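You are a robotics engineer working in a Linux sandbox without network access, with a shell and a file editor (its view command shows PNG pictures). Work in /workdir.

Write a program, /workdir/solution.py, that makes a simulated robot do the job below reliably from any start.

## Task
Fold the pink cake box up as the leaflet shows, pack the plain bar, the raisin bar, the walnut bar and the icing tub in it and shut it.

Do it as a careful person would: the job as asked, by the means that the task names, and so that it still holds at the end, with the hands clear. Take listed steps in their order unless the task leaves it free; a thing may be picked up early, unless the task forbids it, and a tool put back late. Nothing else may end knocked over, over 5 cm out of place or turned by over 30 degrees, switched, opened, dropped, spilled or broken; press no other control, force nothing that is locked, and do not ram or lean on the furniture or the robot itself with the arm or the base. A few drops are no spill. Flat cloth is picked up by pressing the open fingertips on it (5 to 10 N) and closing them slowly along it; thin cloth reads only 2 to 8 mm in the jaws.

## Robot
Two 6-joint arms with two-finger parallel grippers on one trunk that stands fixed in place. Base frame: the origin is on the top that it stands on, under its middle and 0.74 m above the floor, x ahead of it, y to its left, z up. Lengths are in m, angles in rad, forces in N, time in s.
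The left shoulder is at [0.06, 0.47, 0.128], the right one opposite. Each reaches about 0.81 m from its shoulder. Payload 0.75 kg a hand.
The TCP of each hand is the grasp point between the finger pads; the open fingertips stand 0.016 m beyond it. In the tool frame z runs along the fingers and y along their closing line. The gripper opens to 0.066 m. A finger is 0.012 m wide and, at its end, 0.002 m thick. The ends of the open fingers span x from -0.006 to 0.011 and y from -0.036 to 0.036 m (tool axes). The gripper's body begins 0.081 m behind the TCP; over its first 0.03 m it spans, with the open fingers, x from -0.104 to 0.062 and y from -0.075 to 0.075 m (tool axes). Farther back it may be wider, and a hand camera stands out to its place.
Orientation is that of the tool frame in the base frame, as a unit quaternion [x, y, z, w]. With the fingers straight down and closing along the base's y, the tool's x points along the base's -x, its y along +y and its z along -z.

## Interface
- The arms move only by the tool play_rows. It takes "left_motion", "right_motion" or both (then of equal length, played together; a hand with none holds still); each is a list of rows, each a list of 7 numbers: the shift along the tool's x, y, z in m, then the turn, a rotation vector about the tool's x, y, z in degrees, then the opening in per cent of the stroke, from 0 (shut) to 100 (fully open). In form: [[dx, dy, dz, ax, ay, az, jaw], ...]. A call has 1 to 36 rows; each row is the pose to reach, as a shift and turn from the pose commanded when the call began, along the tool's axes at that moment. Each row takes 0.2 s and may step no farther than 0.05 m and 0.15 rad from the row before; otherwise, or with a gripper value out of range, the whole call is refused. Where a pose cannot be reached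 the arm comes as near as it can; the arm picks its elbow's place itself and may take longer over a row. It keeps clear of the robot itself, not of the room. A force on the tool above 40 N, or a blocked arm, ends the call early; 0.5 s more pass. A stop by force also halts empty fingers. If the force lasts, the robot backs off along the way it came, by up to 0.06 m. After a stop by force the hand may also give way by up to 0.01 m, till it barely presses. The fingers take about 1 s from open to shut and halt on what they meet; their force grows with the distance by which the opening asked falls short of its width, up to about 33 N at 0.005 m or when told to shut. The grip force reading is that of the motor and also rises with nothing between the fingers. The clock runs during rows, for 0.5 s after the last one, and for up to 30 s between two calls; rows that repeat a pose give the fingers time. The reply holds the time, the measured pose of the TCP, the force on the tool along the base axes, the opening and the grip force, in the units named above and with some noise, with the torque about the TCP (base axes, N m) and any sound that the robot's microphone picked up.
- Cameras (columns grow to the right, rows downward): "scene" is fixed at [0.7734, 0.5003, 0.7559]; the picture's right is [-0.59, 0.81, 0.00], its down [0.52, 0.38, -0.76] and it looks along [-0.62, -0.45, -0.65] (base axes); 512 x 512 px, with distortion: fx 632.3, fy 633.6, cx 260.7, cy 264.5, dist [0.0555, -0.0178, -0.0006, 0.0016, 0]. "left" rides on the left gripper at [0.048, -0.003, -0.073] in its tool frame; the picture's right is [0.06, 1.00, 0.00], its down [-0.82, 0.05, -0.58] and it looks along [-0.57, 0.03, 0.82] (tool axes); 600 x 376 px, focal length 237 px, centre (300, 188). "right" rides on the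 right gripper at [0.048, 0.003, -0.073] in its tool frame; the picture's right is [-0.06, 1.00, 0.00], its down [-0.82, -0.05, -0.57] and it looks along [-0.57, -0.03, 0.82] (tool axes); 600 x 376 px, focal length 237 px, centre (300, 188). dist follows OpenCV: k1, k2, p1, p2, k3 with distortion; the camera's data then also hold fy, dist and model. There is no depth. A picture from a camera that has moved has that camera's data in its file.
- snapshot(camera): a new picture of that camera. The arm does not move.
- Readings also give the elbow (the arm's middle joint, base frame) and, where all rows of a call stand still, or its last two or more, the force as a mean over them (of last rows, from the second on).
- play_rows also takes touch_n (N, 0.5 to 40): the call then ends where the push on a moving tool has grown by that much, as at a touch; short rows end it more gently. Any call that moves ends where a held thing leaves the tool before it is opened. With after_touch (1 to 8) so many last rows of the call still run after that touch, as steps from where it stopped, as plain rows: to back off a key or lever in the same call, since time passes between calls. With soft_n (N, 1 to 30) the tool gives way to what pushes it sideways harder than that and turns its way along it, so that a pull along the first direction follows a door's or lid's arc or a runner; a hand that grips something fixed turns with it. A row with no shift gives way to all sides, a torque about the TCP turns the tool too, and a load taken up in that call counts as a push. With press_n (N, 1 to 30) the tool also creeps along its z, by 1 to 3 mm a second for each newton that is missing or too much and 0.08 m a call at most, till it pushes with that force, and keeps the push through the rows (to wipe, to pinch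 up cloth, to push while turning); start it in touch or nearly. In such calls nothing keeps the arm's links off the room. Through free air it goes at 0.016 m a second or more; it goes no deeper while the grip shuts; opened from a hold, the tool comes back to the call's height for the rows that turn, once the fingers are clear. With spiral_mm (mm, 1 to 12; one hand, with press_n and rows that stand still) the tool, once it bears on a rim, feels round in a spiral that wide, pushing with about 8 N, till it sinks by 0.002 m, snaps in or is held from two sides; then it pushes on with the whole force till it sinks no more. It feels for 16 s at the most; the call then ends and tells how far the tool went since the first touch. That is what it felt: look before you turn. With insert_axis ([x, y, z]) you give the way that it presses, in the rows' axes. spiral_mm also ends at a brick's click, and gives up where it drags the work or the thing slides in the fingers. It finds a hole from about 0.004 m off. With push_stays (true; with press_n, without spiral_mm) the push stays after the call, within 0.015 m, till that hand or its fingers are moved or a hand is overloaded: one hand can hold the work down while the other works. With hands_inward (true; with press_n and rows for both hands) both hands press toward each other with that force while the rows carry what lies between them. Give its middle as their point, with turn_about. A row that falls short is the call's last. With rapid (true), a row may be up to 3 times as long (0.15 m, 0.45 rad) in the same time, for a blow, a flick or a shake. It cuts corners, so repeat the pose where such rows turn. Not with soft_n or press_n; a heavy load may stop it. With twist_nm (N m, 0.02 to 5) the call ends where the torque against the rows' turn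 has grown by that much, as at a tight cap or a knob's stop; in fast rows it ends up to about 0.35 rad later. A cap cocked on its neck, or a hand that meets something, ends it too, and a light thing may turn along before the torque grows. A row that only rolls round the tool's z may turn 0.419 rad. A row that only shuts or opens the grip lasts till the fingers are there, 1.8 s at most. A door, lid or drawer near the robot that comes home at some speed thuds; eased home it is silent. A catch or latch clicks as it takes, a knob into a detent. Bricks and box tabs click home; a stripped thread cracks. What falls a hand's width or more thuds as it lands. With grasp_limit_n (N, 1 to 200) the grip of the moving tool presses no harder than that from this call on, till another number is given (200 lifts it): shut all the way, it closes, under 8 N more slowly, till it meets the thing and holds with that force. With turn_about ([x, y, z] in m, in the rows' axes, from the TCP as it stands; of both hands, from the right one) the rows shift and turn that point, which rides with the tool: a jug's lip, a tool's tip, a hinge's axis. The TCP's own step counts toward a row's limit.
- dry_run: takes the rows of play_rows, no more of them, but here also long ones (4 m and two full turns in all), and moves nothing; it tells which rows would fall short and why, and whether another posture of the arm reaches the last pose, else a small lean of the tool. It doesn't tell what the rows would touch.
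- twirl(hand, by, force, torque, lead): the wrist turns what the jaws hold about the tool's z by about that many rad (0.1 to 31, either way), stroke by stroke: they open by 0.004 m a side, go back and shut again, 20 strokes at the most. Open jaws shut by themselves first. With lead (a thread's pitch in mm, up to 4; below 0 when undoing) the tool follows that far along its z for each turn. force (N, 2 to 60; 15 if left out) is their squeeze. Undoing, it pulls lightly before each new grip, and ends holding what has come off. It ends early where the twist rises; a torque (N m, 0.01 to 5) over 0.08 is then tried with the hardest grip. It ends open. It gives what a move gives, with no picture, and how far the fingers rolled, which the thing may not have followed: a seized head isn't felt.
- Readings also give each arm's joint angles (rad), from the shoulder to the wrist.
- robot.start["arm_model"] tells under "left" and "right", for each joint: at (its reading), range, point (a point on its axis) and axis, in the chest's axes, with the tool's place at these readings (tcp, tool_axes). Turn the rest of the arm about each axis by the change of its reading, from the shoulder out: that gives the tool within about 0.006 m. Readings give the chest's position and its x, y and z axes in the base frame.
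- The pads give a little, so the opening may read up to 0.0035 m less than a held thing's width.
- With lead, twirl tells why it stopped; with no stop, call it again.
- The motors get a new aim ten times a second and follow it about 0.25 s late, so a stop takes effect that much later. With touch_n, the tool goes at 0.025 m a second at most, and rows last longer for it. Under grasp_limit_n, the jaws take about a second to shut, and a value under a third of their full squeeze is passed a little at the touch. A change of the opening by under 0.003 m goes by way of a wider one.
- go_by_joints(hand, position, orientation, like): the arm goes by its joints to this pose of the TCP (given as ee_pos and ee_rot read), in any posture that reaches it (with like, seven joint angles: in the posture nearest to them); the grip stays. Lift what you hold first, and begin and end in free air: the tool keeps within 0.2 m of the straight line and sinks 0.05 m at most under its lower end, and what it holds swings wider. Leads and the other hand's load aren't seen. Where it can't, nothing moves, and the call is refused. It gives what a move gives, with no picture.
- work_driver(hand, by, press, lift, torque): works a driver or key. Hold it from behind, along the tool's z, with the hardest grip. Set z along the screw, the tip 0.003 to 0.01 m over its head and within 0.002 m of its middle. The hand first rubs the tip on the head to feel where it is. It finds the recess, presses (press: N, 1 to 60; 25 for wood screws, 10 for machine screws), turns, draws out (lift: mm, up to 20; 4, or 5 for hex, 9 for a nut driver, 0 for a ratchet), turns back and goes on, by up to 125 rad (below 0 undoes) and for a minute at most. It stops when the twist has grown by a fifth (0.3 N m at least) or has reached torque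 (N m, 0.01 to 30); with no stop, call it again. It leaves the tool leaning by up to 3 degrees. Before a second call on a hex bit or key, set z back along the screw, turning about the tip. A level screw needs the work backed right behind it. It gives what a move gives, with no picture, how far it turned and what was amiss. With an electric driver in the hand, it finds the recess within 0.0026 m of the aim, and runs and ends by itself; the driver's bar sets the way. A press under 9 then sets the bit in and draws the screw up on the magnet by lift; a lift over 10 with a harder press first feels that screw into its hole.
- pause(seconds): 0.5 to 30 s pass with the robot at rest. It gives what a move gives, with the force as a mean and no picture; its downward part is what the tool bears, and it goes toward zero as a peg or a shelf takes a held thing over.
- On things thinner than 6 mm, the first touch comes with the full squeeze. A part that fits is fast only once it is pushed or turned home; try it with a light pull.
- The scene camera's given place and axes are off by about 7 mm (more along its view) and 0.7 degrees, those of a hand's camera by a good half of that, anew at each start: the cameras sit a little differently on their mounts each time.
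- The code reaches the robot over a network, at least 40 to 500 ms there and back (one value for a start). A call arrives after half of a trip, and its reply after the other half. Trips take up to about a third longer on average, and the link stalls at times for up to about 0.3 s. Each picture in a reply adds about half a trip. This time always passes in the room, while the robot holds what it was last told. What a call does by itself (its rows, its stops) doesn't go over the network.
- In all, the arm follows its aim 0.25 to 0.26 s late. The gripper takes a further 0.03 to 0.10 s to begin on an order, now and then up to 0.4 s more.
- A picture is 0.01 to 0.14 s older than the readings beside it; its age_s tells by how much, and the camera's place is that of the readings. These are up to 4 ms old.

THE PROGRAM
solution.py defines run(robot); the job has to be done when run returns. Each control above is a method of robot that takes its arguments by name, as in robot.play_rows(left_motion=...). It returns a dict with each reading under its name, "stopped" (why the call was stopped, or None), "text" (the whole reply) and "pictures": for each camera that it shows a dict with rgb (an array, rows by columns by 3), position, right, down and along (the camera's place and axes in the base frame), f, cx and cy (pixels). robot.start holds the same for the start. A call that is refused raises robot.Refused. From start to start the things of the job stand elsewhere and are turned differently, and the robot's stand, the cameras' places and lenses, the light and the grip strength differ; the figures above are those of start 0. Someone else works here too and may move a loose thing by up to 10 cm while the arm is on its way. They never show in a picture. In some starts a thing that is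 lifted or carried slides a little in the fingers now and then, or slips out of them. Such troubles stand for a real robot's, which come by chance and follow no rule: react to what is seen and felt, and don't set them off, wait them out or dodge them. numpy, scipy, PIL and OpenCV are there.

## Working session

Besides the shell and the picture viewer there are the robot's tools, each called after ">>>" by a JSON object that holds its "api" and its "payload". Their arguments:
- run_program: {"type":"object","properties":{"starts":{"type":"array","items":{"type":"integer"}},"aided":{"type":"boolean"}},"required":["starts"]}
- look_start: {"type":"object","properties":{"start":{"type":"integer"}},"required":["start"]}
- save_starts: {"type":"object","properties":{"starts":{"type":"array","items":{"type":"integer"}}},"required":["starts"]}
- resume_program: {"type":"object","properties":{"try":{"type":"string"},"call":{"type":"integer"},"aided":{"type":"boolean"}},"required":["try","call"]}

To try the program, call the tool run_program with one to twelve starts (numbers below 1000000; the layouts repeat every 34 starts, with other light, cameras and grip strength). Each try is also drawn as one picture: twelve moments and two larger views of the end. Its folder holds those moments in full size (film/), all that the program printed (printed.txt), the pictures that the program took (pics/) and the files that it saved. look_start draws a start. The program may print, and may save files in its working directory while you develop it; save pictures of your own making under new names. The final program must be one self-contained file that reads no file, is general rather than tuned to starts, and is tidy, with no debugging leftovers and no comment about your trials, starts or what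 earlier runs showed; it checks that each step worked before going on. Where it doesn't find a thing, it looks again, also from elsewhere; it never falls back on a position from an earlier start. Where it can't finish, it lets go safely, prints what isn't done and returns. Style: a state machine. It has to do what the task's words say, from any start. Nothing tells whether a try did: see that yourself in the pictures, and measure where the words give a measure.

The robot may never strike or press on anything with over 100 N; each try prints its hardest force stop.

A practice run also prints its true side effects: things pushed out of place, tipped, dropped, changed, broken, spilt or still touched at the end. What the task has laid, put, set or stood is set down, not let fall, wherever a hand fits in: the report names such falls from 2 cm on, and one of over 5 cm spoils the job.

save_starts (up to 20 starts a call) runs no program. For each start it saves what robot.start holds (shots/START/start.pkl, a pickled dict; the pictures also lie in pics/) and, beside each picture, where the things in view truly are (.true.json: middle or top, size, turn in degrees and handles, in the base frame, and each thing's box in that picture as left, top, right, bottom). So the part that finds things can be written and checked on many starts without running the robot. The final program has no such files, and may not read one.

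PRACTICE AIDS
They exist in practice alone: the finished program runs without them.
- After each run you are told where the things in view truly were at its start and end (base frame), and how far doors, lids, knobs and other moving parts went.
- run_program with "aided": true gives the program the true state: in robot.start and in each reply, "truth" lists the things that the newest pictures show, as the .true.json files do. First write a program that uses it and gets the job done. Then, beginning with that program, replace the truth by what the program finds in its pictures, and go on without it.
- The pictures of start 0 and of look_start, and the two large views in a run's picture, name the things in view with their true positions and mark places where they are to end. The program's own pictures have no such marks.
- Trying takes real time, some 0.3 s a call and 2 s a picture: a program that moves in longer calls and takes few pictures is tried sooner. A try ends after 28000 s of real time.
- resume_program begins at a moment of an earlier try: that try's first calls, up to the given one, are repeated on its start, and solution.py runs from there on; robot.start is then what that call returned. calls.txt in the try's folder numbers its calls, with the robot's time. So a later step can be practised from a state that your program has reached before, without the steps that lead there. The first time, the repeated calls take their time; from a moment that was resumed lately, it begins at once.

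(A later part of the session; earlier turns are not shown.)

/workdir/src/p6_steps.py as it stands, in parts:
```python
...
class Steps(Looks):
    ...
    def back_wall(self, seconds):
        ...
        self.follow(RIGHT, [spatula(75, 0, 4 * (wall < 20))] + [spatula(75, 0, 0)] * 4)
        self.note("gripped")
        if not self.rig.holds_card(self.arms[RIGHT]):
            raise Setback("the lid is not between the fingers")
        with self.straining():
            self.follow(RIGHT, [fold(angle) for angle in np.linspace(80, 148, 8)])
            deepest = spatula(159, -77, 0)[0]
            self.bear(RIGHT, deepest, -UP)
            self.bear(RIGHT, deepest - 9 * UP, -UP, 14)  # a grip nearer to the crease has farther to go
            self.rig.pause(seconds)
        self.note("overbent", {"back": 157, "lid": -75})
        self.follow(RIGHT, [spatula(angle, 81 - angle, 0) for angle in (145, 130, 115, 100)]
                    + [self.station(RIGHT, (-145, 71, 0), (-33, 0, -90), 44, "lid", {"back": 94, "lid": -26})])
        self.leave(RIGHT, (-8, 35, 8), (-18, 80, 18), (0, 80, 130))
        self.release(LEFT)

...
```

>>> {"api": "run_program", "payload": {"starts": [1133,1129,1120], "aided": true}}

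```text
start 1133: the program ran to its end; ended at 336 s after 129 calls; force stops 0; side effects: none; picture: runs/058_start1133/film.png
truly, at the start (base frame, m): pink cake box middle [0.197, -0.042, 0.001], turned 105.0 degrees; plain bar middle [0.277, 0.281, 0.02], turned 89.0 degrees; pink cake box inside top [0.193, -0.043, 0.002], turned 105.0 degrees; raisin bar middle [0.206, 0.298, 0.02], turned 81.0 degrees; walnut bar middle [0.133, 0.291, 0.02], turned 90.0 degrees; icing tub middle [0.065, 0.301, 0.021], turned 86.0 degrees; pink cake box left inner wall middle [0.244, -0.222, 0.001], turned to 0.0 degrees (shut 90.0, open 0.0); small cutting board middle [0.172, 0.293, 0.005], turned 86.0 degrees; pink cake box left wall top middle [0.236, -0.193, 0.001], turned to 0.0 degrees (shut 90.0, open 0.0); pink cake box left front ear middle [0.312, -0.137, 0.001], turned to -0.0 degrees (shut 90.0, open 0.0); pink cake box left outer wall middle [0.228, -0.163, 0.001], turned to 0.0 degrees (shut 90.0, open 0.0); pink cake box left back ear middle [0.142, -0.181, 0.001], turned to 0.0 degrees (shut 90.0, open 0.0)
truly, at the end (base frame, m): pink cake box middle [0.308, -0.093, 0.001], turned 127.0 degrees; plain bar middle [0.277, 0.281, 0.02], turned 89.0 degrees; pink cake box inside top [0.304, -0.096, 0.002], turned 127.0 degrees; raisin bar middle [0.206, 0.298, 0.02], turned 81.0 degrees; walnut bar middle [0.133, 0.291, 0.02], turned 90.0 degrees; icing tub middle [0.065, 0.301, 0.021], turned 86.0 degrees; pink cake box left lid wing middle [0.285, -0.246, 0.103], turned to 3.6 degrees (shut 90.0, open 0.0); small cutting board middle [0.172, 0.293, 0.005], turned 86.0 degrees; pink cake box tuck flap middle [0.173, -0.194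, 0.162], turned to -0.0 degrees (shut 90.0, open 0.0)
truly, parts that move: pink cake box left inner wall turns from 90 (shut) to 0 (open) degrees: 0 at the start, 0 to 0 on the way, -0 at the end; pink cake box left wall top turns from 90 (shut) to 0 (open) degrees: 0 at the start, 0 to 1.4 on the way, 0.8 at the end; pink cake box left front ear turns from 90 (shut) to 0 (open) degrees: -0 at the start, -0 to -0 on the way, -0 at the end; pink cake box left outer wall turns from 90 (shut) to 0 (open) degrees: 0 at the start, -0.1 to 0.2 on the way, 0 at the end; pink cake box left back ear turns from 90 (shut) to 0 (open) degrees: 0 at the start, -46.2 to 0 on the way, -24.6 at the end; pink cake box back wall turns from 90 (shut) to 0 (open) degrees: -0 at the start, -1.2 to 155.7 on the way, 83.4 at the end; pink cake box front wall turns from 90 (shut) to 0 (open) degrees: 0 at the start, -0.6 to 6.5 on the way, 1.1 at the end; pink cake box left lid wing turns from 90 (shut) to 0 (open) degrees: 0 at the start, -6.3 to 24.5 on the way, 3.6 at the end
END done {'line the box up for the back wall': 2, 'fold the back wall': 2} t=336 real 384s

start 1129: the program ran to its end; ended at 395 s after 150 calls; force stops 0; side effects: none; picture: runs/058_start1129/film.png
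truly, at the start (base frame, m): pink cake box middle [0.229, -0.129, 0.001], turned 77.0 degrees; plain bar middle [0.249, 0.244, 0.02], turned 80.0 degrees; pink cake box inside top [0.225, -0.128, 0.002], turned 77.0 degrees; raisin bar middle [0.182, 0.272, 0.02], turned 72.0 degrees; walnut bar middle [0.109, 0.276, 0.02], turned 81.0 degrees; icing tub middle [0.043, 0.297, 0.021], turned 77.0 degrees; pink cake box left front ear middle [0.287, -0.266, 0.001], turned to -0.0 degrees (shut 90.0, open 0.0); pink cake box left inner wall middle [0.187, -0.309, 0.001], turned to 0.0 degrees (shut 90.0, open 0.0); pink cake box left wall top middle [0.194, -0.28, 0.001], turned to 0.0 degrees (shut 90.0, open 0.0); pink cake box left outer wall middle [0.201, -0.25, 0.001], turned to 0.0 degrees (shut 90.0, open 0.0); pink cake box front wall middle [0.316, -0.149, 0.001], turned to 0.0 degrees (shut 90.0, open 0.0); pink cake box left back ear middle [0.116, -0.226, 0.001], turned to 0.0 degrees (shut 90.0, open 0.0); small cutting board middle [0.148, 0.272, 0.005], turned 77.0 degrees
truly, at the end (base frame, m): pink cake box middle [0.312, -0.085, 0.001], turned 132.0 degrees; plain bar middle [0.249, 0.244, 0.02], turned 80.0 degrees; pink cake box inside top [0.309, -0.087, 0.002], turned 132.0 degrees; raisin bar middle [0.182, 0.272, 0.02], turned 72.0 degrees; walnut bar middle [0.109, 0.276, 0.02], turned 81.0 degrees; icing tub middle [0.043, 0.297, 0.021], turned 77.0 degrees; pink cake box left lid wing middle [0.302, -0.239, 0.104], turned to 9.3 degrees (shut 90.0, open 0.0); pink cake box tuck flap middle [0.185, -0.199, 0.16], turned to -0.0 degrees (shut 90.0, open 0.0)
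truly, parts that move: pink cake box left front ear turns from 90 (shut) to 0 (open) degrees: -0 at the start, -0 to -0 on the way, -0 at the end; pink cake box left inner wall turns from 90 (shut) to 0 (open) degrees: 0 at the start, 0 to 0 on the way, -0 at the end; pink cake box left wall top turns from 90 (shut) to 0 (open) degrees: 0 at the start, 0 to 1 on the way, 0.6 at the end; pink cake box left outer wall turns from 90 (shut) to 0 (open) degrees: 0 at the start, -0.5 to 0.2 on the way, 0.1 at the end; pink cake box front wall turns from 90 (shut) to 0 (open) degrees: 0 at the start, -0.8 to 3.6 on the way, 1.1 at the end; pink cake box left back ear turns from 90 (shut) to 0 (open) degrees: 0 at the start, -44.2 to 10.8 on the way, -23.3 at the end; pink cake box back wall turns from 90 (shut) to 0 (open) degrees: -0 at the start, -1.1 to 155.3 on the way, 82.2 at the end; pink cake box right outer wall turns from 90 (shut) to 0 (open) degrees: 0 at the start, -0.1 to 2 on the way, 0.1 at the end
END done {'line the box up for the back wall': 3, 'fold the back wall': 2} t=394 real 441s

start 1120: the program ran to its end; ended at 363 s after 153 calls; force stops 0; side effects: none; picture: runs/058_start1120/film.png
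truly, at the start (base frame, m): pink cake box middle [0.147, -0.031, 0.001], turned 108.0 degrees; plain bar middle [0.205, 0.285, 0.02], turned 93.0 degrees; pink cake box inside top [0.143, -0.033, 0.002], turned 108.0 degrees; raisin bar middle [0.133, 0.297, 0.02], turned 85.0 degrees; walnut bar middle [0.061, 0.285, 0.02], turned 94.0 degrees; icing tub middle [-0.008, 0.289, 0.021], turned 90.0 degrees; pink cake box front wall middle [0.232, -0.004, 0.001], turned to 0.0 degrees (shut 90.0, open 0.0); pink cake box left front ear middle [0.267, -0.119, 0.001], turned to -0.0 degrees (shut 90.0, open 0.0); pink cake box right front ear middle [0.194, 0.11, 0.001], turned to -0.0 degrees (shut 90.0, open 0.0); pink cake box left outer wall middle [0.185, -0.15, 0.001], turned to 0.0 degrees (shut 90.0, open 0.0); pink cake box right outer wall middle [0.109, 0.087, 0.001], turned to 0.0 degrees (shut 90.0, open 0.0); pink cake box left wall top middle [0.194, -0.179, 0.001], turned to 0.0 degrees (shut 90.0, open 0.0); pink cake box right wall top middle [0.099, 0.116, 0.001], turned to 0.0 degrees (shut 90.0, open 0.0); pink cake box left inner wall middle [0.204, -0.208, 0.001], turned to 0.0 degrees (shut 90.0, open 0.0); pink cake box back wall middle [0.061, -0.059, 0.001], turned to -0.0 degrees (shut 90.0, open 0.0); pink cake box right inner wall middle [0.09, 0.145, 0.001], turned to 0.0 degrees (shut 90.0, open 0.0)
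truly, at the end (base frame, m): pink cake box middle [0.258, -0.091, 0.001], turned 126.0 degrees; plain bar middle [0.205, 0.285, 0.02], turned 93.0 degrees; pink cake box inside top [0.255, -0.093, 0.002], turned 126.0 degrees; raisin bar middle [0.133, 0.297, 0.02], turned 85.0 degrees; walnut bar middle [0.061, 0.285, 0.02], turned 94.0 degrees; icing tub middle [-0.008, 0.289, 0.021], turned 90.0 degrees; pink cake box left lid wing middle [0.239, -0.24, 0.107], turned to 13.7 degrees (shut 90.0, open 0.0)
truly, parts that move: pink cake box front wall turns from 90 (shut) to 0 (open) degrees: 0 at the start, -0.6 to 4.5 on the way, 1.2 at the end; pink cake box left front ear turns from 90 (shut) to 0 (open) degrees: -0 at the start, -0 to -0 on the way, -0 at the end; pink cake box right front ear turns from 90 (shut) to 0 (open) degrees: -0 at the start, -0 to 1.9 on the way, 1 at the end; pink cake box left outer wall turns from 90 (shut) to 0 (open) degrees: 0 at the start, -0.3 to 0.1 on the way, 0.1 at the end; pink cake box right outer wall turns from 90 (shut) to 0 (open) degrees: 0 at the start, -0.1 to 2.2 on the way, 0.2 at the end; pink cake box left wall top turns from 90 (shut) to 0 (open) degrees: 0 at the start, -0.3 to 1 on the way, 0.6 at the end; pink cake box right wall top turns from 90 (shut) to 0 (open) degrees: 0 at the start, 0 to 1 on the way, 0.3 at the end; pink cake box left inner wall turns from 90 (shut) to 0 (open) degrees: 0 at the start, 0 to 0.4 on the way, 0.3 at the end
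END done {'line the box up for the back wall': 2, 'fold the back wall': 2} t=363 real 420s
```

```bash
cd /workdir; cp dev/solution_051.py solution.py; for s in 1133 1129 1120; do echo "#### $s"; cut -c1-200 runs/058_start$s/out.txt | sed -n '/Trying/,$p'; done
```

```text
#### 1133
Trying to fold the back wall: the lid is not between the fingers
== fold the back wall 1 t=196 [86]  box[ 299. -101.   25.] back=27 wing-=3
   seen [0.5 0.7 0.6] 
== line the box up for the back wall 2 t=242 [102]  box[307. -91.  37.] wing-=3
   seen [1.  0.5 0.6] 
[113]   gripped box[306. -94.  36.] back=72 wing-=4 lid=4
[113]     r tip[-86.  -71.1  77.1] F[-1.1 -0.8 -6.9] w1
[113]     l tip[21.5  2.8  6.7] F[-0.   0.8 23.3] w0
[119]   overbent box[308. -94.  37.] be-=-46 back=156 wing-=3 lid=-75
[119]     r tip[-12.  -73.8  45.4] F[-1.  -3.9 17. ] w1
[119]     l tip[24.1  2.4  6. ] F[ 1.7  2.6 25.7] w0
== fold the back wall 2 t=336 [129]  box[308. -93.  37.] be-=-25 back=83 wing-=4 lid=-37 be+=-29
   seen [-0.   0.5  0.2] 
The box is folded, packed and shut.
MARK 129 end
#### 1129
Trying to fold the back wall: the lid is not between the fingers
== fold the back wall 1 t=203 [87]  box[292. -88.  15.] be-=2 back=34 wing-=9
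   seen [ 1.6  1.5 -0.1] wing-=2/9 lid=-15/-0 back=45/34 be-=-7/2
== line the box up for the back wall 2 t=255 [107]  box[308. -89.  35.] be-=2 back=33 wing-=9
   seen [-0.2  0.7 -0.1] lid=-10/-0 back=41/33 be-=-5/2
== line the box up for the back wall 3 t=299 [124]  box[309. -87.  41.] be-=2 back=33 wing-=9
   seen [0.9 0.4 0. ] lid=-8/-0 back=39/33
[134]   gripped box[309. -88.  40.] tilt1 z2 be-=2 back=73 lid=2 wing-=8
[134]     r tip[-82.7 -71.3  79.8] F[-2.1  2.  -5.1] w1
[134]     l tip[23.2  2.4  6.6] F[ 0.2  1.6 24.7] w0
[140]   overbent box[313. -87.  42.] be-=-44 back=155 lid=-77 be+=-51 wing-=6
[140]     r tip[ -7.5 -74.4  47.2] F[ 0.6 -1.9 13.4] w2
[140]     l tip[26.9  1.9  5.2] F[-0.2 -0.9 26.2] w0
== fold the back wall 2 t=394 [150]  box[312. -85.  42.] be-=-23 back=82 lid=-37 be+=-28 wing-=9
   seen [ 0.7  0.5 -0. ] wing+=-6/0
The box is folded, packed and shut.
MARK 150 end
#### 1120
Trying to fold the back wall: the lid is not between the fingers
== fold the back wall 1 t=205 [94]  box[240. -94.  18.] back=36 be-=6 wing-=14 wing+=-26
   seen [0.9 1.3 0.1] be-=-1/6 lid=-8/-1 back=41/36
== line the box up for the back wall 2 t=257 [116]  box[258. -88.  37.] back=35 be-=6 wing-=14
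   seen [ 0.1 -0.   0.3] 
[130]   gripped box[256. -91.  36.] tilt3 z4 front=3 back=73 be-=6 wing-=9
[130]     r tip[-83.9 -71.   80.9] F[-1.9  1.1 -6.3] w1
[130]     l tip[21.4  4.1  6.7] F[ 0.1  1.5 24. ] w0
[143]   overbent box[261. -91.  38.] back=156 be-=-40 wing-=4 lid=-74
[143]     r tip[ -9.1 -76.   42.7] F[-2.  -3.2 15.5] w1
[143]     l tip[24.6  3.   5. ] F[ 2.   2.6 27.4] w0
== fold the back wall 2 t=363 [153]  box[258. -91.  36.] back=84 be-=-21 wing-=14 lid=-37 be+=-25 wing+=-27
   seen [-0.2  1.6  0.7] 
The box is folded, packed and shut.
MARK 153 end
```

```bash
cd /workdir; sed -i 's/deepest - 9 \* UP, -UP, 14)/deepest - 9 * UP, -UP, 17)/' src/p6_steps.py; python dev/build.py; cp solution.py dev/solution_059.py; python -m pyflakes solution.py 2>&1 | head; grep -n "open(\|truth\|/workdir\|import " solution.py; diff dev/solution_051.py solution.py
```

```text
/workdir/solution.py 1741 lines; long: 0
python3.13: No module named pyflakes
6:import re
7:from collections import Counter, namedtuple
8:from contextlib import contextmanager, suppress
10:import cv2
11:import numpy as np
12:from scipy import ndimage
13:from scipy.optimize import least_squares
14:from scipy.spatial.transform import Rotation
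478a479,486
>     def holds_card(self, arm):
>         """Whether card is between the shut fingers; it reads hardly thicker than the noise of one reading."""
>         widths = [arm.width]
>         while np.mean(widths) < 0.8 and len(widths) < 7:
>             self.pause(0.5)
>             widths.append(arm.width)
>         return np.mean(widths) > 0.4
> 
979,980c987,988
<     def bear(self, side, goal, way):
<         """Push on one way in small steps, till the fingertips are level with a goal or the force is great."""
---
>     def bear(self, side, goal, way, force=27):
>         """Push on one way in small steps, till the fingertips are level with a goal or push with a force."""
984c992
<             if wanting < 0.8 or np.linalg.norm(arm.force) > 27:
---
>             if wanting < 0.8 or np.linalg.norm(arm.force) > force:
1028c1036,1039
<         """Let go of whatever the fingers touch and draw the hands back and up, the holding hand last."""
---
>         """Let go of whatever the fingers touch and draw the hands back and up, the holding hand last.
> 
>         A hand whose wrist is bent over is at the lid, and has to get past the wing, lest the lid spring against it.
>         """
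1029a1041,1042
>         for arm in self.arms.values():
>             arm.resync()
1037,1038c1050,1054
<                 back, jaw = tip - 45 * hand[:, 2] + 5 * UP, min(arm.width + 14, STROKE)
<                 self.rig.move(arm, (tip, hand, jaw), (None,), (back,), step=8, grasp_limit_n=200)
---
>                 if arm.q[4] < 0:
>                     back, jaw = tip + self.mirrored(arm.side, (-18, 85, 18)), max(arm.width, 44)
>                 else:
>                     back, jaw = tip - 45 * hand[:, 2] + 5 * UP, arm.width + 14
>                 self.rig.move(arm, (tip, hand, min(jaw, STROKE)), (None,), (back,), step=8, grasp_limit_n=200)
1265a1282
>             self.follow(RIGHT, [spatula(*angles, 0) for angles in np.linspace((wall, lid), (75, 0), 6)[1:]])
1267c1284
<         if self.arms[RIGHT].width < 0.5:
---
>         if not self.rig.holds_card(self.arms[RIGHT]):
1271c1288,1290
<             self.bear(RIGHT, spatula(159, -77, 0)[0], -UP)
---
>             deepest = spatula(159, -77, 0)[0]
>             self.bear(RIGHT, deepest, -UP)
>             self.bear(RIGHT, deepest - 9 * UP, -UP, 17)  # a grip nearer to the crease has farther to go
1608c1627
<     def short(self, hinge, angle, task):
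---
>     def short(self, hinge, angle, task, slack=2.0):
1610c1629
<         return self.box.angles[hinge] < angle - 2 * max(self.attempts[task] - 1, 0)
---
>         return self.box.angles[hinge] < angle - slack * max(self.attempts[task] - 1, 0)
1637a1657
>         """The side walls jam on the ears of a back wall that leans out."""
1639c1659
<         if not self.short("back", 80, task):
---
>         if not self.short("back", 82.5, task, 0.7):
```

>>> {"api": "run_program", "payload": {"starts": [1134,1135,1136,1137,1138,1139,1140,1141,1142,1143,1144,1145]}}

```text
start 1134: the program ran to its end; ended at 1188 s after 565 calls; force stops 1, the hardest at 40 N; side effects: none; picture: runs/059_start1134/film.png
truly, at the start (base frame, m): pink cake box middle [0.168, -0.125, 0.001], turned 85.0 degrees; plain bar middle [0.207, 0.283, 0.02], turned 98.0 degrees; pink cake box inside top [0.164, -0.125, 0.002], turned 85.0 degrees; raisin bar middle [0.134, 0.288, 0.02], turned 90.0 degrees; walnut bar middle [0.064, 0.27, 0.02], turned 99.0 degrees; icing tub middle [-0.005, 0.268, 0.021], turned 95.0 degrees; pink cake box right front ear middle [0.266, -0.013, 0.001], turned to -0.0 degrees (shut 90.0, open 0.0); pink cake box right wall top middle [0.182, 0.029, 0.001], turned to 0.0 degrees (shut 90.0, open 0.0); pink cake box right outer wall middle [0.179, -0.001, 0.001], turned to 0.0 degrees (shut 90.0, open 0.0); pink cake box right inner wall middle [0.184, 0.06, 0.001], turned to 0.0 degrees (shut 90.0, open 0.0); pink cake box front wall middle [0.257, -0.133, 0.001], turned to 0.0 degrees (shut 90.0, open 0.0); pink cake box right back ear middle [0.091, 0.003, 0.001], turned to 0.0 degrees (shut 90.0, open 0.0); pink cake box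 back wall middle [0.079, -0.117, 0.001], turned to -0.0 degrees (shut 90.0, open 0.0); pink cake box left front ear middle [0.245, -0.253, 0.001], turned to -0.0 degrees (shut 90.0, open 0.0); pink cake box left outer wall middle [0.157, -0.249, 0.001], turned to 0.0 degrees (shut 90.0, open 0.0); pink cake box left wall top middle [0.154, -0.28, 0.001], turned to 0.0 degrees (shut 90.0, open 0.0)
truly, at the end (base frame, m): 
truly, parts that move: pink cake box right front ear turns from 90 (shut) to 0 (open) degrees: -0 at the start, -27.7 to 154.4 on the way, 89.5 at the end; pink cake box right wall top turns from 90 (shut) to 0 (open) degrees: 0 at the start, 0 to 103.8 on the way, 87.9 at the end; pink cake box right outer wall turns from 90 (shut) to 0 (open) degrees: 0 at the start, -0.2 to 90.4 on the way, 89.5 at the end; pink cake box right inner wall turns from 90 (shut) to 0 (open) degrees: 0 at the start, 0 to 105.1 on the way, 91.4 at the end; pink cake box front wall turns from 90 (shut) to 0 (open) degrees: 0 at the start, -0.6 to 149.8 on the way, 88.4 at the end; pink cake box right back ear turns from 90 (shut) to 0 (open) degrees: 0 at the start, -60.5 to 152.9 on the way, 89.5 at the end; pink cake box back wall turns from 90 (shut) to 0 (open) degrees: -0 at the start, -1.2 to 157.8 on the way, 86.8 at the end; pink cake box left front ear turns from 90 (shut) to 0 (open) degrees: -0 at the start, -27.7 to 153.4 on the way, 89.5 at the end
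The box is folded, packed and shut.

start 1135: the program ran to its end; ended at 1289 s after 568 calls; force stops 0; side effects: none; picture: runs/059_start1135/film.png
truly, at the start (base frame, m): pink cake box middle [0.193, -0.041, 0.001], turned 68.0 degrees; plain bar middle [0.229, 0.267, 0.02], turned 81.0 degrees; pink cake box inside top [0.189, -0.039, 0.002], turned 68.0 degrees; raisin bar middle [0.161, 0.293, 0.02], turned 73.0 degrees; walnut bar middle [0.088, 0.297, 0.02], turned 82.0 degrees; icing tub middle [0.022, 0.316, 0.021], turned 78.0 degrees; small cutting board middle [0.128, 0.293, 0.005], turned 78.0 degrees; pink cake box right inner wall middle [0.263, 0.131, 0.001], turned to 0.0 degrees (shut 90.0, open 0.0); pink cake box left front ear middle [0.228, -0.185, 0.001], turned to -0.0 degrees (shut 90.0, open 0.0); pink cake box right wall top middle [0.252, 0.103, 0.001], turned to 0.0 degrees (shut 90.0, open 0.0); pink cake box right back ear middle [0.157, 0.104, 0.001], turned to 0.0 degrees (shut 90.0, open 0.0); pink cake box right outer wall middle [0.24, 0.075, 0.001], turned to 0.0 degrees (shut 90.0, open 0.0); pink cake box left inner wall middle [0.122, -0.212, 0.001], turned to 0.0 degrees (shut 90.0, open 0.0); pink cake box right lid wing middle [0.067, 0.129, 0.001], turned to 0.0 degrees (shut 90.0, open 0.0); pink cake box left wall top middle [0.134, -0.184, 0.001], turned to 0.0 degrees (shut 90.0, open 0.0); pink cake box right front ear middle [0.32, 0.037, 0.001], turned to -0.0 degrees (shut 90.0, open 0.0)
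truly, at the end (base frame, m): 
truly, parts that move: pink cake box right inner wall turns from 90 (shut) to 0 (open) degrees: 0 at the start, 0 to 106.8 on the way, 90.5 at the end; pink cake box left front ear turns from 90 (shut) to 0 (open) degrees: -0 at the start, -22 to 155.1 on the way, 89.5 at the end; pink cake box right wall top turns from 90 (shut) to 0 (open) degrees: 0 at the start, 0 to 103.6 on the way, 88.8 at the end; pink cake box right back ear turns from 90 (shut) to 0 (open) degrees: 0 at the start, -59.9 to 150 on the way, 89.5 at the end; pink cake box right outer wall turns from 90 (shut) to 0 (open) degrees: 0 at the start, -0.3 to 90.4 on the way, 89.5 at the end; pink cake box left inner wall turns from 90 (shut) to 0 (open) degrees: 0 at the start, 0 to 107.5 on the way, 90.9 at the end; pink cake box right lid wing turns from 90 (shut) to 0 (open) degrees: 0 at the start, -35.9 to 157.4 on the way, 92.6 at the end; pink cake box left wall top turns from 90 (shut) to 0 (open) degrees: 0 at the start, 0 to 103.2 on the way, 88.4 at the end
The box is folded, packed and shut.

start 1136: the program ran to its end; ended at 1401 s after 615 calls; force stops 0; side effects: none; picture: runs/059_start1136/film.png
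truly, at the start (base frame, m): pink cake box middle [0.195, -0.048, 0.001], turned 84.0 degrees; plain bar middle [0.266, 0.288, 0.02], turned 89.0 degrees; pink cake box inside top [0.191, -0.048, 0.002], turned 84.0 degrees; raisin bar middle [0.195, 0.304, 0.02], turned 81.0 degrees; walnut bar middle [0.122, 0.297, 0.02], turned 90.0 degrees; icing tub middle [0.054, 0.306, 0.021], turned 86.0 degrees; small cutting board middle [0.162, 0.299, 0.005], turned 86.0 degrees; pink cake box right inner wall middle [0.214, 0.137, 0.001], turned to 0.0 degrees (shut 90.0, open 0.0); pink cake box left front ear middle [0.271, -0.177, 0.001], turned to -0.0 degrees (shut 90.0, open 0.0); pink cake box left inner wall middle [0.176, -0.233, 0.001], turned to 0.0 degrees (shut 90.0, open 0.0); pink cake box right wall top middle [0.211, 0.106, 0.001], turned to 0.0 degrees (shut 90.0, open 0.0); pink cake box left wall top middle [0.18, -0.203, 0.001], turned to 0.0 degrees (shut 90.0, open 0.0); pink cake box right outer wall middle [0.208, 0.076, 0.001], turned to 0.0 degrees (shut 90.0, open 0.0); pink cake box right front ear middle [0.295, 0.063, 0.001], turned to -0.0 degrees (shut 90.0, open 0.0); pink cake box left outer wall middle [0.183, -0.172, 0.001], turned to 0.0 degrees (shut 90.0, open 0.0); pink cake box right back ear middle [0.12, 0.081, 0.001], turned to 0.0 degrees (shut 90.0, open 0.0)
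truly, at the end (base frame, m): small cutting board middle [0.162, 0.299, 0.005], turned 86.0 degrees
truly, parts that move: pink cake box right inner wall turns from 90 (shut) to 0 (open) degrees: 0 at the start, 0 to 106.1 on the way, 89.8 at the end; pink cake box left front ear turns from 90 (shut) to 0 (open) degrees: -0 at the start, -49.5 to 154.5 on the way, 89.5 at the end; pink cake box left inner wall turns from 90 (shut) to 0 (open) degrees: 0 at the start, 0 to 107.3 on the way, 88.6 at the end; pink cake box right wall top turns from 90 (shut) to 0 (open) degrees: 0 at the start, 0 to 101.7 on the way, 89.4 at the end; pink cake box left wall top turns from 90 (shut) to 0 (open) degrees: 0 at the start, -0.3 to 100.7 on the way, 90.7 at the end; pink cake box right outer wall turns from 90 (shut) to 0 (open) degrees: 0 at the start, -0.2 to 90.4 on the way, 89.5 at the end; pink cake box right front ear turns from 90 (shut) to 0 (open) degrees: -0 at the start, -49.5 to 153.1 on the way, 89.5 at the end; pink cake box left outer wall turns from 90 (shut) to 0 (open) degrees: 0 at the start, -0.1 to 90.5 on the way, 89.5 at the end
Trying to pack the raisin bar: the raisin bar has gone from its place
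Trying to pack the raisin bar: stopped in row 11 (left hand): the held thing left the tool; the commanded pose is now the measured one
The box is folded, packed and shut.

start 1137: the program ran to its end; ended at 1242 s after 567 calls; force stops 2, the hardest at 40 N; side effects: none; picture: runs/059_start1137/film.png
truly, at the start (base frame, m): pink cake box middle [0.151, -0.134, 0.001], turned 92.0 degrees; plain bar middle [0.22, 0.264, 0.02], turned 81.0 degrees; pink cake box inside top [0.147, -0.134, 0.002], turned 92.0 degrees; raisin bar middle [0.153, 0.291, 0.02], turned 73.0 degrees; walnut bar middle [0.08, 0.294, 0.02], turned 82.0 degrees; icing tub middle [0.013, 0.314, 0.021], turned 78.0 degrees; small cutting board middle [0.119, 0.291, 0.005], turned 78.0 degrees; pink cake box left front ear middle [0.243, -0.251, 0.001], turned to -0.0 degrees (shut 90.0, open 0.0); pink cake box left inner wall middle [0.158, -0.32, 0.001], turned to 0.0 degrees (shut 90.0, open 0.0); pink cake box left wall top middle [0.157, -0.289, 0.001], turned to 0.0 degrees (shut 90.0, open 0.0); pink cake box left outer wall middle [0.155, -0.258, 0.001], turned to 0.0 degrees (shut 90.0, open 0.0); pink cake box front wall middle [0.24, -0.131, 0.001], turned to 0.0 degrees (shut 90.0, open 0.0); pink cake box right inner wall middle [0.145, 0.051, 0.001], turned to 0.0 degrees (shut 90.0, open 0.0); pink cake box left back ear middle [0.067, -0.258, 0.001], turned to 0.0 degrees (shut 90.0, open 0.0)
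truly, at the end (base frame, m): 
truly, parts that move: pink cake box left front ear turns from 90 (shut) to 0 (open) degrees: -0 at the start, -26.2 to 155.1 on the way, 89.5 at the end; pink cake box left inner wall turns from 90 (shut) to 0 (open) degrees: 0 at the start, 0 to 104.2 on the way, 88.3 at the end; pink cake box left wall top turns from 90 (shut) to 0 (open) degrees: 0 at the start, 0 to 103.5 on the way, 91 at the end; pink cake box left outer wall turns from 90 (shut) to 0 (open) degrees: 0 at the start, -0.1 to 90.5 on the way, 89.5 at the end; pink cake box front wall turns from 90 (shut) to 0 (open) degrees: 0 at the start, -0.7 to 148.4 on the way, 88 at the end; pink cake box right inner wall turns from 90 (shut) to 0 (open) degrees: 0 at the start, 0 to 108.7 on the way, 90.8 at the end; pink cake box left back ear turns from 90 (shut) to 0 (open) degrees: 0 at the start, -52.9 to 156 on the way, 89.5 at the end; pink cake box back wall turns from 90 (shut) to 0 (open) degrees: -0 at the start, -1 to 157.6 on the way, 86.8 at the end
The box is folded, packed and shut.

start 1138: the program ran to its end; ended at 1210 s after 560 calls; force stops 0; side effects: none; picture: runs/059_start1138/film.png
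truly, at the start (base frame, m): pink cake box middle [0.225, -0.061, 0.001], turned 84.0 degrees; plain bar middle [0.27, 0.255, 0.02], turned 81.0 degrees; pink cake box inside top [0.221, -0.06, 0.002], turned 84.0 degrees; raisin bar middle [0.202, 0.281, 0.02], turned 73.0 degrees; walnut bar middle [0.129, 0.284, 0.02], turned 82.0 degrees; icing tub middle [0.062, 0.303, 0.021], turned 78.0 degrees; small cutting board middle [0.168, 0.281, 0.005], turned 78.0 degrees; pink cake box left inner wall middle [0.207, -0.245, 0.001], turned to 0.0 degrees (shut 90.0, open 0.0); pink cake box left front ear middle [0.301, -0.189, 0.001], turned to -0.0 degrees (shut 90.0, open 0.0); pink cake box left wall top middle [0.21, -0.215, 0.001], turned to 0.0 degrees (shut 90.0, open 0.0); pink cake box left outer wall middle [0.213, -0.185, 0.001], turned to 0.0 degrees (shut 90.0, open 0.0); pink cake box right inner wall middle [0.244, 0.124, 0.001], turned to 0.0 degrees (shut 90.0, open 0.0)
truly, at the end (base frame, m): 
truly, parts that move: pink cake box left inner wall turns from 90 (shut) to 0 (open) degrees: 0 at the start, 0 to 107.2 on the way, 91.3 at the end; pink cake box left front ear turns from 90 (shut) to 0 (open) degrees: -0 at the start, -27.7 to 153.5 on the way, 89.5 at the end; pink cake box left wall top turns from 90 (shut) to 0 (open) degrees: 0 at the start, 0 to 103.6 on the way, 88 at the end; pink cake box left outer wall turns from 90 (shut) to 0 (open) degrees: 0 at the start, -0.2 to 90.5 on the way, 89.5 at the end; pink cake box right inner wall turns from 90 (shut) to 0 (open) degrees: 0 at the start, 0 to 105.5 on the way, 90.1 at the end; pink cake box left back ear turns from 90 (shut) to 0 (open) degrees: 0 at the start, -50.5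 to 153 on the way, 89.5 at the end; pink cake box back wall turns from 90 (shut) to 0 (open) degrees: -0 at the start, -1.3 to 157.4 on the way, 87.1 at the end; pink cake box front wall turns from 90 (shut) to 0 (open) degrees: 0 at the start, -1.1 to 150.1 on the way, 88.2 at the end
The box is folded, packed and shut.

start 1139: the program ran to its end; ended at 1410 s after 564 calls; force stops 0; side effects: none; picture: runs/059_start1139/film.png
truly, at the start (base frame, m): pink cake box middle [0.176, -0.056, 0.001], turned 64.0 degrees; plain bar middle [0.217, 0.297, 0.02], turned 93.0 degrees; pink cake box inside top [0.173, -0.054, 0.002], turned 64.0 degrees; raisin bar middle [0.145, 0.308, 0.02], turned 85.0 degrees; walnut bar middle [0.073, 0.296, 0.02], turned 94.0 degrees; icing tub middle [0.004, 0.301, 0.021], turned 90.0 degrees; pink cake box left front ear middle [0.202, -0.203, 0.001], turned to -0.0 degrees (shut 90.0, open 0.0); small cutting board middle [0.112, 0.301, 0.005], turned 90.0 degrees; pink cake box right inner wall middle [0.259, 0.11, 0.001], turned to 0.0 degrees (shut 90.0, open 0.0); pink cake box left inner wall middle [0.094, -0.222, 0.001], turned to 0.0 degrees (shut 90.0, open 0.0); pink cake box left wall top middle [0.107, -0.195, 0.001], turned to 0.0 degrees (shut 90.0, open 0.0); pink cake box front wall middle [0.256, -0.096, 0.001], turned to 0.0 degrees (shut 90.0, open 0.0)
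truly, at the end (base frame, m): small cutting board middle [0.112, 0.301, 0.005], turned 90.0 degrees
truly, parts that move: pink cake box left front ear turns from 90 (shut) to 0 (open) degrees: -0 at the start, -20.5 to 154 on the way, 89.5 at the end; pink cake box right inner wall turns from 90 (shut) to 0 (open) degrees: 0 at the start, 0 to 106.6 on the way, 89.6 at the end; pink cake box left inner wall turns from 90 (shut) to 0 (open) degrees: 0 at the start, 0 to 106.9 on the way, 87.5 at the end; pink cake box left wall top turns from 90 (shut) to 0 (open) degrees: 0 at the start, -0.2 to 103.7 on the way, 91.7 at the end; pink cake box front wall turns from 90 (shut) to 0 (open) degrees: 0 at the start, -0.9 to 146.4 on the way, 86.3 at the end; pink cake box left outer wall turns from 90 (shut) to 0 (open) degrees: 0 at the start, -0.1 to 90.7 on the way, 89.5 at the end; pink cake box left back ear turns from 90 (shut) to 0 (open) degrees: 0 at the start, -54.3 to 151.8 on the way, 89.5 at the end; pink cake box back wall turns from 90 (shut) to 0 (open) degrees: -0 at the start, -1.1 to 157.8 on the way, 87 at the end
The box is folded, packed and shut.

start 1140: the program ran to its end; ended at 1211 s after 535 calls; force stops 0; side effects: none; picture: runs/059_start1140/film.png
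truly, at the start (base frame, m): pink cake box middle [0.25, -0.026, 0.001], turned 84.0 degrees; plain bar middle [0.277, 0.312, 0.02], turned 93.0 degrees; pink cake box inside top [0.246, -0.026, 0.002], turned 84.0 degrees; raisin bar middle [0.205, 0.324, 0.02], turned 85.0 degrees; walnut bar middle [0.133, 0.312, 0.02], turned 94.0 degrees; icing tub middle [0.064, 0.317, 0.021], turned 90.0 degrees; pink cake box front wall middle [0.338, -0.035, 0.001], turned to 0.0 degrees (shut 90.0, open 0.0); pink cake box right outer wall middle [0.262, 0.097, 0.001], turned to 0.0 degrees (shut 90.0, open 0.0); pink cake box right front ear middle [0.349, 0.085, 0.001], turned to -0.0 degrees (shut 90.0, open 0.0); pink cake box right wall top middle [0.265, 0.128, 0.001], turned to 0.0 degrees (shut 90.0, open 0.0); pink cake box back wall middle [0.161, -0.017, 0.001], turned to -0.0 degrees (shut 90.0, open 0.0); pink cake box right inner wall middle [0.268, 0.158, 0.001], turned to 0.0 degrees (shut 90.0, open 0.0); pink cake box left outer wall middle [0.237, -0.15, 0.001], turned to 0.0 degrees (shut 90.0, open 0.0); pink cake box left front ear middle [0.325, -0.155, 0.001], turned to -0.0 degrees (shut 90.0, open 0.0); pink cake box left wall top middle [0.234, -0.181, 0.001], turned to 0.0 degrees (shut 90.0, open 0.0); pink cake box left back ear middle [0.15, -0.137, 0.001], turned to 0.0 degrees (shut 90.0, open 0.0)
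truly, at the end (base frame, m): small cutting board middle [0.172, 0.317, 0.005], turned 90.0 degrees
truly, parts that move: pink cake box front wall turns from 90 (shut) to 0 (open) degrees: 0 at the start, -0.6 to 149.5 on the way, 86.5 at the end; pink cake box right outer wall turns from 90 (shut) to 0 (open) degrees: 0 at the start, -0.1 to 90.4 on the way, 89.5 at the end; pink cake box right front ear turns from 90 (shut) to 0 (open) degrees: -0 at the start, -27.7 to 157.9 on the way, 89.5 at the end; pink cake box right wall top turns from 90 (shut) to 0 (open) degrees: 0 at the start, 0 to 100.6 on the way, 88.2 at the end; pink cake box back wall turns from 90 (shut) to 0 (open) degrees: -0 at the start, -1.1 to 158 on the way, 86.9 at the end; pink cake box right inner wall turns from 90 (shut) to 0 (open) degrees: 0 at the start, 0 to 106.3 on the way, 91.1 at the end; pink cake box left outer wall turns from 90 (shut) to 0 (open) degrees: 0 at the start, -0.5 to 90.5 on the way, 89.5 at the end; pink cake box left front ear turns from 90 (shut) to 0 (open) degrees: -0 at the start, -27.7 to 157.5 on the way, 89.5 at the end
The box is folded, packed and shut.

start 1141: the program ran to its end; ended at 1427 s after 577 calls; force stops 0; side effects: none; picture: runs/059_start1141/film.png
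truly, at the start (base frame, m): pink cake box middle [0.138, -0.133, 0.001], turned 105.0 degrees; plain bar middle [0.237, 0.271, 0.02], turned 96.0 degrees; pink cake box inside top [0.134, -0.134, 0.002], turned 105.0 degrees; raisin bar middle [0.165, 0.279, 0.02], turned 88.0 degrees; walnut bar middle [0.093, 0.264, 0.02], turned 97.0 degrees; icing tub middle [0.024, 0.265, 0.021], turned 93.0 degrees; pink cake box left inner wall middle [0.186, -0.312, 0.001], turned to 0.0 degrees (shut 90.0, open 0.0); pink cake box left front ear middle [0.254, -0.226, 0.001], turned to -0.0 degrees (shut 90.0, open 0.0); pink cake box left wall top middle [0.178, -0.283, 0.001], turned to 0.0 degrees (shut 90.0, open 0.0); pink cake box left outer wall middle [0.17, -0.253, 0.001], turned to 0.0 degrees (shut 90.0, open 0.0); small cutting board middle [0.132, 0.271, 0.005], turned 93.0 degrees; pink cake box left back ear middle [0.084, -0.272, 0.001], turned to 0.0 degrees (shut 90.0, open 0.0); pink cake box front wall middle [0.224, -0.11, 0.001], turned to 0.0 degrees (shut 90.0, open 0.0)
truly, at the end (base frame, m): 
truly, parts that move: pink cake box left inner wall turns from 90 (shut) to 0 (open) degrees: 0 at the start, -0.1 to 105.1 on the way, 90.6 at the end; pink cake box left front ear turns from 90 (shut) to 0 (open) degrees: -0 at the start, -45.3 to 153.6 on the way, 89.5 at the end; pink cake box left wall top turns from 90 (shut) to 0 (open) degrees: 0 at the start, 0 to 103.6 on the way, 88.7 at the end; pink cake box left outer wall turns from 90 (shut) to 0 (open) degrees: 0 at the start, -0.1 to 90.5 on the way, 89.5 at the end; pink cake box left back ear turns from 90 (shut) to 0 (open) degrees: 0 at the start, -50.1 to 153.7 on the way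, 89.5 at the end; pink cake box front wall turns from 90 (shut) to 0 (open) degrees: 0 at the start, -0.8 to 154 on the way, 88.3 at the end; pink cake box back wall turns from 90 (shut) to 0 (open) degrees: -0 at the start, -1.2 to 157.3 on the way, 86.8 at the end; pink cake box right front ear turns from 90 (shut) to 0 (open) degrees: -0 at the start, -45.3 to 153.7 on the way, 89.5 at the end
The box is folded, packed and shut.

start 1142: the program ran to its end; ended at 1107 s after 522 calls; force stops 0; side effects: none; picture: runs/059_start1142/film.png
truly, at the start (base frame, m): pink cake box middle [0.198, -0.093, 0.001], turned 124.0 degrees; plain bar middle [0.284, 0.305, 0.02], turned 100.0 degrees; pink cake box inside top [0.195, -0.096, 0.002], turned 124.0 degrees; raisin bar middle [0.211, 0.308, 0.02], turned 92.0 degrees; walnut bar middle [0.141, 0.287, 0.02], turned 101.0 degrees; icing tub middle [0.072, 0.284, 0.021], turned 97.0 degrees; pink cake box left inner wall middle [0.302, -0.247, 0.001], turned to 0.0 degrees (shut 90.0, open 0.0); small cutting board middle [0.179, 0.297, 0.005], turned 97.0 degrees; pink cake box left wall top middle [0.285, -0.222, 0.001], turned to 0.0 degrees (shut 90.0, open 0.0); pink cake box left outer wall middle [0.268, -0.197, 0.001], turned to 0.0 degrees (shut 90.0, open 0.0); pink cake box left back ear middle [0.192, -0.242, 0.001], turned to 0.0 degrees (shut 90.0, open 0.0); pink cake box left front ear middle [0.338, -0.144, 0.001], turned to -0.0 degrees (shut 90.0, open 0.0); pink cake box left lid wing middle [0.11, -0.284, 0.001], turned to 0.0 degrees (shut 90.0, open 0.0)
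truly, at the end (base frame, m): small cutting board middle [0.179, 0.297, 0.005], turned 97.0 degrees
truly, parts that move: pink cake box left inner wall turns from 90 (shut) to 0 (open) degrees: 0 at the start, 0 to 105.8 on the way, 91.2 at the end; pink cake box left wall top turns from 90 (shut) to 0 (open) degrees: 0 at the start, 0 to 103.4 on the way, 88.1 at the end; pink cake box left outer wall turns from 90 (shut) to 0 (open) degrees: 0 at the start, -0.4 to 90.5 on the way, 89.5 at the end; pink cake box left back ear turns from 90 (shut) to 0 (open) degrees: 0 at the start, -49.3 to 155 on the way, 89.5 at the end; pink cake box left front ear turns from 90 (shut) to 0 (open) degrees: -0 at the start, -27 to 154.5 on the way, 89.5 at the end; pink cake box left lid wing turns from 90 (shut) to 0 (open) degrees: 0 at the start, -0.2 to 158 on the way, 92.3 at the end; pink cake box back wall turns from 90 (shut) to 0 (open) degrees: -0 at the start, -1.3 to 157.9 on the way, 87.1 at the end; pink cake box lid turns from 90 (shut) to 0 (open) degrees: 0 at the start, -84.2 to 92.3 on the way, 92.1 at the end
The box is folded, packed and shut.

start 1143: the program ran to its end; ended at 1270 s after 587 calls; force stops 1, the hardest at 47 N; side effects: none; picture: runs/059_start1143/film.png
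truly, at the start (base frame, m): pink cake box middle [0.243, -0.042, 0.001], turned 73.0 degrees; plain bar middle [0.221, 0.234, 0.02], turned 76.0 degrees; pink cake box inside top [0.239, -0.04, 0.002], turned 73.0 degrees; raisin bar middle [0.156, 0.266, 0.02], turned 68.0 degrees; walnut bar middle [0.083, 0.275, 0.02], turned 77.0 degrees; icing tub middle [0.019, 0.3, 0.021], turned 73.0 degrees; pink cake box right outer wall middle [0.278, 0.078, 0.001], turned to 0.0 degrees (shut 90.0, open 0.0); pink cake box front wall middle [0.328, -0.067, 0.001], turned to 0.0 degrees (shut 90.0, open 0.0); pink cake box right front ear middle [0.361, 0.049, 0.001], turned to -0.0 degrees (shut 90.0, open 0.0); pink cake box right wall top middle [0.287, 0.107, 0.001], turned to 0.0 degrees (shut 90.0, open 0.0); pink cake box back wall middle [0.157, -0.016, 0.001], turned to -0.0 degrees (shut 90.0, open 0.0); pink cake box right inner wall middle [0.296, 0.136, 0.001], turned to 0.0 degrees (shut 90.0, open 0.0); pink cake box right back ear middle [0.193, 0.099, 0.001], turned to 0.0 degrees (shut 90.0, open 0.0); pink cake box left outer wall middle [0.207, -0.161, 0.001], turned to 0.0 degrees (shut 90.0, open 0.0); pink cake box left front ear middle [0.292, -0.182, 0.001], turned to -0.0 degrees (shut 90.0, open 0.0); pink cake box left back ear middle [0.124, -0.132, 0.001], turned to 0.0 degrees (shut 90.0, open 0.0)
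truly, at the end (base frame, m): 
truly, parts that move: pink cake box right outer wall turns from 90 (shut) to 0 (open) degrees: 0 at the start, -0.1 to 90.4 on the way, 89.5 at the end; pink cake box front wall turns from 90 (shut) to 0 (open) degrees: 0 at the start, -0.8 to 149.3 on the way, 88.2 at the end; pink cake box right front ear turns from 90 (shut) to 0 (open) degrees: -0 at the start, -27.7 to 153.4 on the way, 89.5 at the end; pink cake box right wall top turns from 90 (shut) to 0 (open) degrees: 0 at the start, 0 to 103.8 on the way, 89.3 at the end; pink cake box back wall turns from 90 (shut) to 0 (open) degrees: -0 at the start, -1.1 to 158.3 on the way, 86.7 at the end; pink cake box right inner wall turns from 90 (shut) to 0 (open) degrees: 0 at the start, 0 to 107.1 on the way, 89.9 at the end; pink cake box right back ear turns from 90 (shut) to 0 (open) degrees: 0 at the start, -35.3 to 146.2 on the way, 89.5 at the end; pink cake box left outer wall turns from 90 (shut) to 0 (open) degrees: 0 at the start, -0.3 to 90.4 on the way, 89.5 at the end
Trying to roll the right wall: stopped in row 7 (right hand): the force on the tool passed its limit at 47 N (the readings are from after the stop); the commanded pose is now the measured one
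The box is folded, packed and shut.

start 1144: the program ran to its end; ended at 1241 s after 555 calls; force stops 1, the hardest at 40 N; side effects: none; picture: runs/059_start1144/film.png
truly, at the start (base frame, m): pink cake box middle [0.188, -0.152, 0.001], turned 81.0 degrees; plain bar middle [0.252, 0.292, 0.02], turned 100.0 degrees; pink cake box inside top [0.184, -0.151, 0.002], turned 81.0 degrees; raisin bar middle [0.18, 0.296, 0.02], turned 92.0 degrees; walnut bar middle [0.109, 0.275, 0.02], turned 101.0 degrees; icing tub middle [0.04, 0.272, 0.021], turned 97.0 degrees; pink cake box left front ear middle [0.257, -0.285, 0.001], turned to -0.0 degrees (shut 90.0, open 0.0); small cutting board middle [0.148, 0.285, 0.005], turned 97.0 degrees; pink cake box left inner wall middle [0.16, -0.336, 0.001], turned to 0.0 degrees (shut 90.0, open 0.0); pink cake box left wall top middle [0.164, -0.306, 0.001], turned to 0.0 degrees (shut 90.0, open 0.0); pink cake box left outer wall middle [0.169, -0.275, 0.001], turned to 0.0 degrees (shut 90.0, open 0.0); pink cake box front wall middle [0.276, -0.166, 0.001], turned to 0.0 degrees (shut 90.0, open 0.0); pink cake box left back ear middle [0.083, -0.257, 0.001], turned to 0.0 degrees (shut 90.0, open 0.0)
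truly, at the end (base frame, m): small cutting board middle [0.148, 0.285, 0.005], turned 97.0 degrees
truly, parts that move: pink cake box left front ear turns from 90 (shut) to 0 (open) degrees: -0 at the start, -19.4 to 154 on the way, 89.5 at the end; pink cake box left inner wall turns from 90 (shut) to 0 (open) degrees: 0 at the start, -0.1 to 106.7 on the way, 88 at the end; pink cake box left wall top turns from 90 (shut) to 0 (open) degrees: 0 at the start, 0 to 102.8 on the way, 91.3 at the end; pink cake box left outer wall turns from 90 (shut) to 0 (open) degrees: 0 at the start, -0.2 to 90.6 on the way, 89.5 at the end; pink cake box front wall turns from 90 (shut) to 0 (open) degrees: 0 at the start, -0.9 to 146 on the way, 85.9 at the end; pink cake box left back ear turns from 90 (shut) to 0 (open) degrees: 0 at the start, -54.5 to 149.6 on the way, 89.5 at the end; pink cake box back wall turns from 90 (shut) to 0 (open) degrees: -0 at the start, -1.1 to 158 on the way, 86.4 at the end; pink cake box right outer wall turns from 90 (shut) to 0 (open) degrees: 0 at the start, -0.2 to 90.4 on the way, 89.5 at the end
Trying to line the box up for the back wall: stopped in row 4 (right hand): the force on the tool passed its limit at 40 N (the readings are from after the stop); the commanded pose is now the measured one
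The box is folded, packed and shut.

start 1145: the program ran to its end; ended at 1354 s after 584 calls; force stops 1, the hardest at 42 N; side effects: none; picture: runs/059_start1145/film.png
truly, at the start (base frame, m): pink cake box middle [0.247, -0.073, 0.001], turned 104.0 degrees; plain bar middle [0.248, 0.256, 0.02], turned 82.0 degrees; pink cake box inside top [0.243, -0.074, 0.002], turned 104.0 degrees; raisin bar middle [0.179, 0.281, 0.02], turned 74.0 degrees; walnut bar middle [0.106, 0.283, 0.02], turned 83.0 degrees; icing tub middle [0.04, 0.301, 0.021], turned 79.0 degrees; pink cake box left inner wall middle [0.291, -0.253, 0.001], turned to 0.0 degrees (shut 90.0, open 0.0); pink cake box left wall top middle [0.284, -0.224, 0.001], turned to 0.0 degrees (shut 90.0, open 0.0); small cutting board middle [0.146, 0.281, 0.005], turned 79.0 degrees; pink cake box left outer wall middle [0.277, -0.194, 0.001], turned to 0.0 degrees (shut 90.0, open 0.0); pink cake box left front ear middle [0.361, -0.169, 0.001], turned to -0.0 degrees (shut 90.0, open 0.0); pink cake box left back ear middle [0.19, -0.211, 0.001], turned to 0.0 degrees (shut 90.0, open 0.0); pink cake box right inner wall middle [0.202, 0.107, 0.001], turned to 0.0 degrees (shut 90.0, open 0.0); pink cake box right front ear middle [0.303, 0.065, 0.001], turned to -0.0 degrees (shut 90.0, open 0.0); pink cake box right wall top middle [0.209, 0.078, 0.001], turned to 0.0 degrees (shut 90.0, open 0.0); pink cake box right outer wall middle [0.216, 0.048, 0.001], turned to 0.0 degrees (shut 90.0, open 0.0)
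truly, at the end (base frame, m): 
truly, parts that move: pink cake box left inner wall turns from 90 (shut) to 0 (open) degrees: 0 at the start, 0 to 105.3 on the way, 89.5 at the end; pink cake box left wall top turns from 90 (shut) to 0 (open) degrees: 0 at the start, 0 to 103.6 on the way, 89.7 at the end; pink cake box left outer wall turns from 90 (shut) to 0 (open) degrees: 0 at the start, -0.1 to 90.5 on the way, 89.5 at the end; pink cake box left front ear turns from 90 (shut) to 0 (open) degrees: -0 at the start, -28.5 to 153.6 on the way, 89.5 at the end; pink cake box left back ear turns from 90 (shut) to 0 (open) degrees: 0 at the start, -55.6 to 154.2 on the way, 89.5 at the end; pink cake box right inner wall turns from 90 (shut) to 0 (open) degrees: 0 at the start, 0 to 105.6 on the way, 89.8 at the end; pink cake box right front ear turns from 90 (shut) to 0 (open) degrees: -0 at the start, -28.5 to 153.6 on the way, 89.5 at the end; pink cake box right wall top turns from 90 (shut) to 0 (open) degrees: 0 at the start, 0 to 100.8 on the way, 89.5 at the end
Trying to fold the left ears: stopped in row 4 (right hand): the force on the tool passed its limit at 42 N (the readings are from after the stop); the commanded pose is now the measured one
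Trying to pack the raisin bar: the raisin bar has gone from its place
The box is folded, packed and shut.
```

```bash
cd /workdir; cat dev/ends.py; export OMP_NUM_THREADS=1; python dev/ends.py 059
```

```text
"""ends.py run : montages of the last hand-camera pictures (shut) and those before (packed)"""
import sys,glob,os,cv2,numpy as np
def crop(f,size=(210,160)):
    im=cv2.imread(f); b,g,r=[im[...,k].astype(float)+4 for k in range(3)]
    m=((np.log(r*b/g**2)>0.17)&(r>100)&(r>b)).astype(np.uint8); m=cv2.morphologyEx(m,cv2.MORPH_OPEN,np.ones((5,5)))
    m=cv2.morphologyEx(m,cv2.MORPH_CLOSE,np.ones((9,9)))
    n,l,st,c=cv2.connectedComponentsWithStats(m)
    k=1+np.argmax(st[1:,4]) if n>1 else 0
    x=int(np.clip(st[k,0]+st[k,2]/2-size[0]/2,0,im.shape[1]-size[0])); y=int(np.clip(st[k,1]+st[k,3]/2-size[1]/2,0,im.shape[0]-size[1]))
    return cv2.resize(im[y:y+size[1],x:x+size[0]],(380,290),interpolation=cv2.INTER_CUBIC)
run=sys.argv[1]; tiles={'shut':[],'packed':[]}
for d in sorted(glob.glob(f'/workdir/runs/{run}_*')):
    P={c:sorted(glob.glob(f'{d}/pics/*_{c}.png'),key=lambda f:int(os.path.basename(f).split('_')[0])) for c in('left','right','scene')}
    a=np.hstack([crop(P['left'][-1]),crop(P['right'][-1])]); cv2.putText(a,d[-4:],(3,18),0,0.7,(0,255,255),2); tiles['shut'].append(a)
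    a=crop(P['scene'][-2],(170,130)); cv2.putText(a,d[-4:],(3,18),0,0.7,(0,255,255),2); tiles['packed'].append(a)
def grid(T,c): 
    T=T+[np.zeros_like(T[0])]*(-len(T)%c); return np.vstack([np.hstack(T[k:k+c]) for k in range(0,len(T),c)])
cv2.imwrite('/workdir/v/shut_a.png',grid(tiles['shut'][:6],2))
if len(tiles['shut'])>6: cv2.imwrite('/workdir/v/shut_b.png',grid(tiles['shut'][6:],2))
cv2.imwrite('/workdir/v/packed.png',grid(tiles['packed'],4))
```

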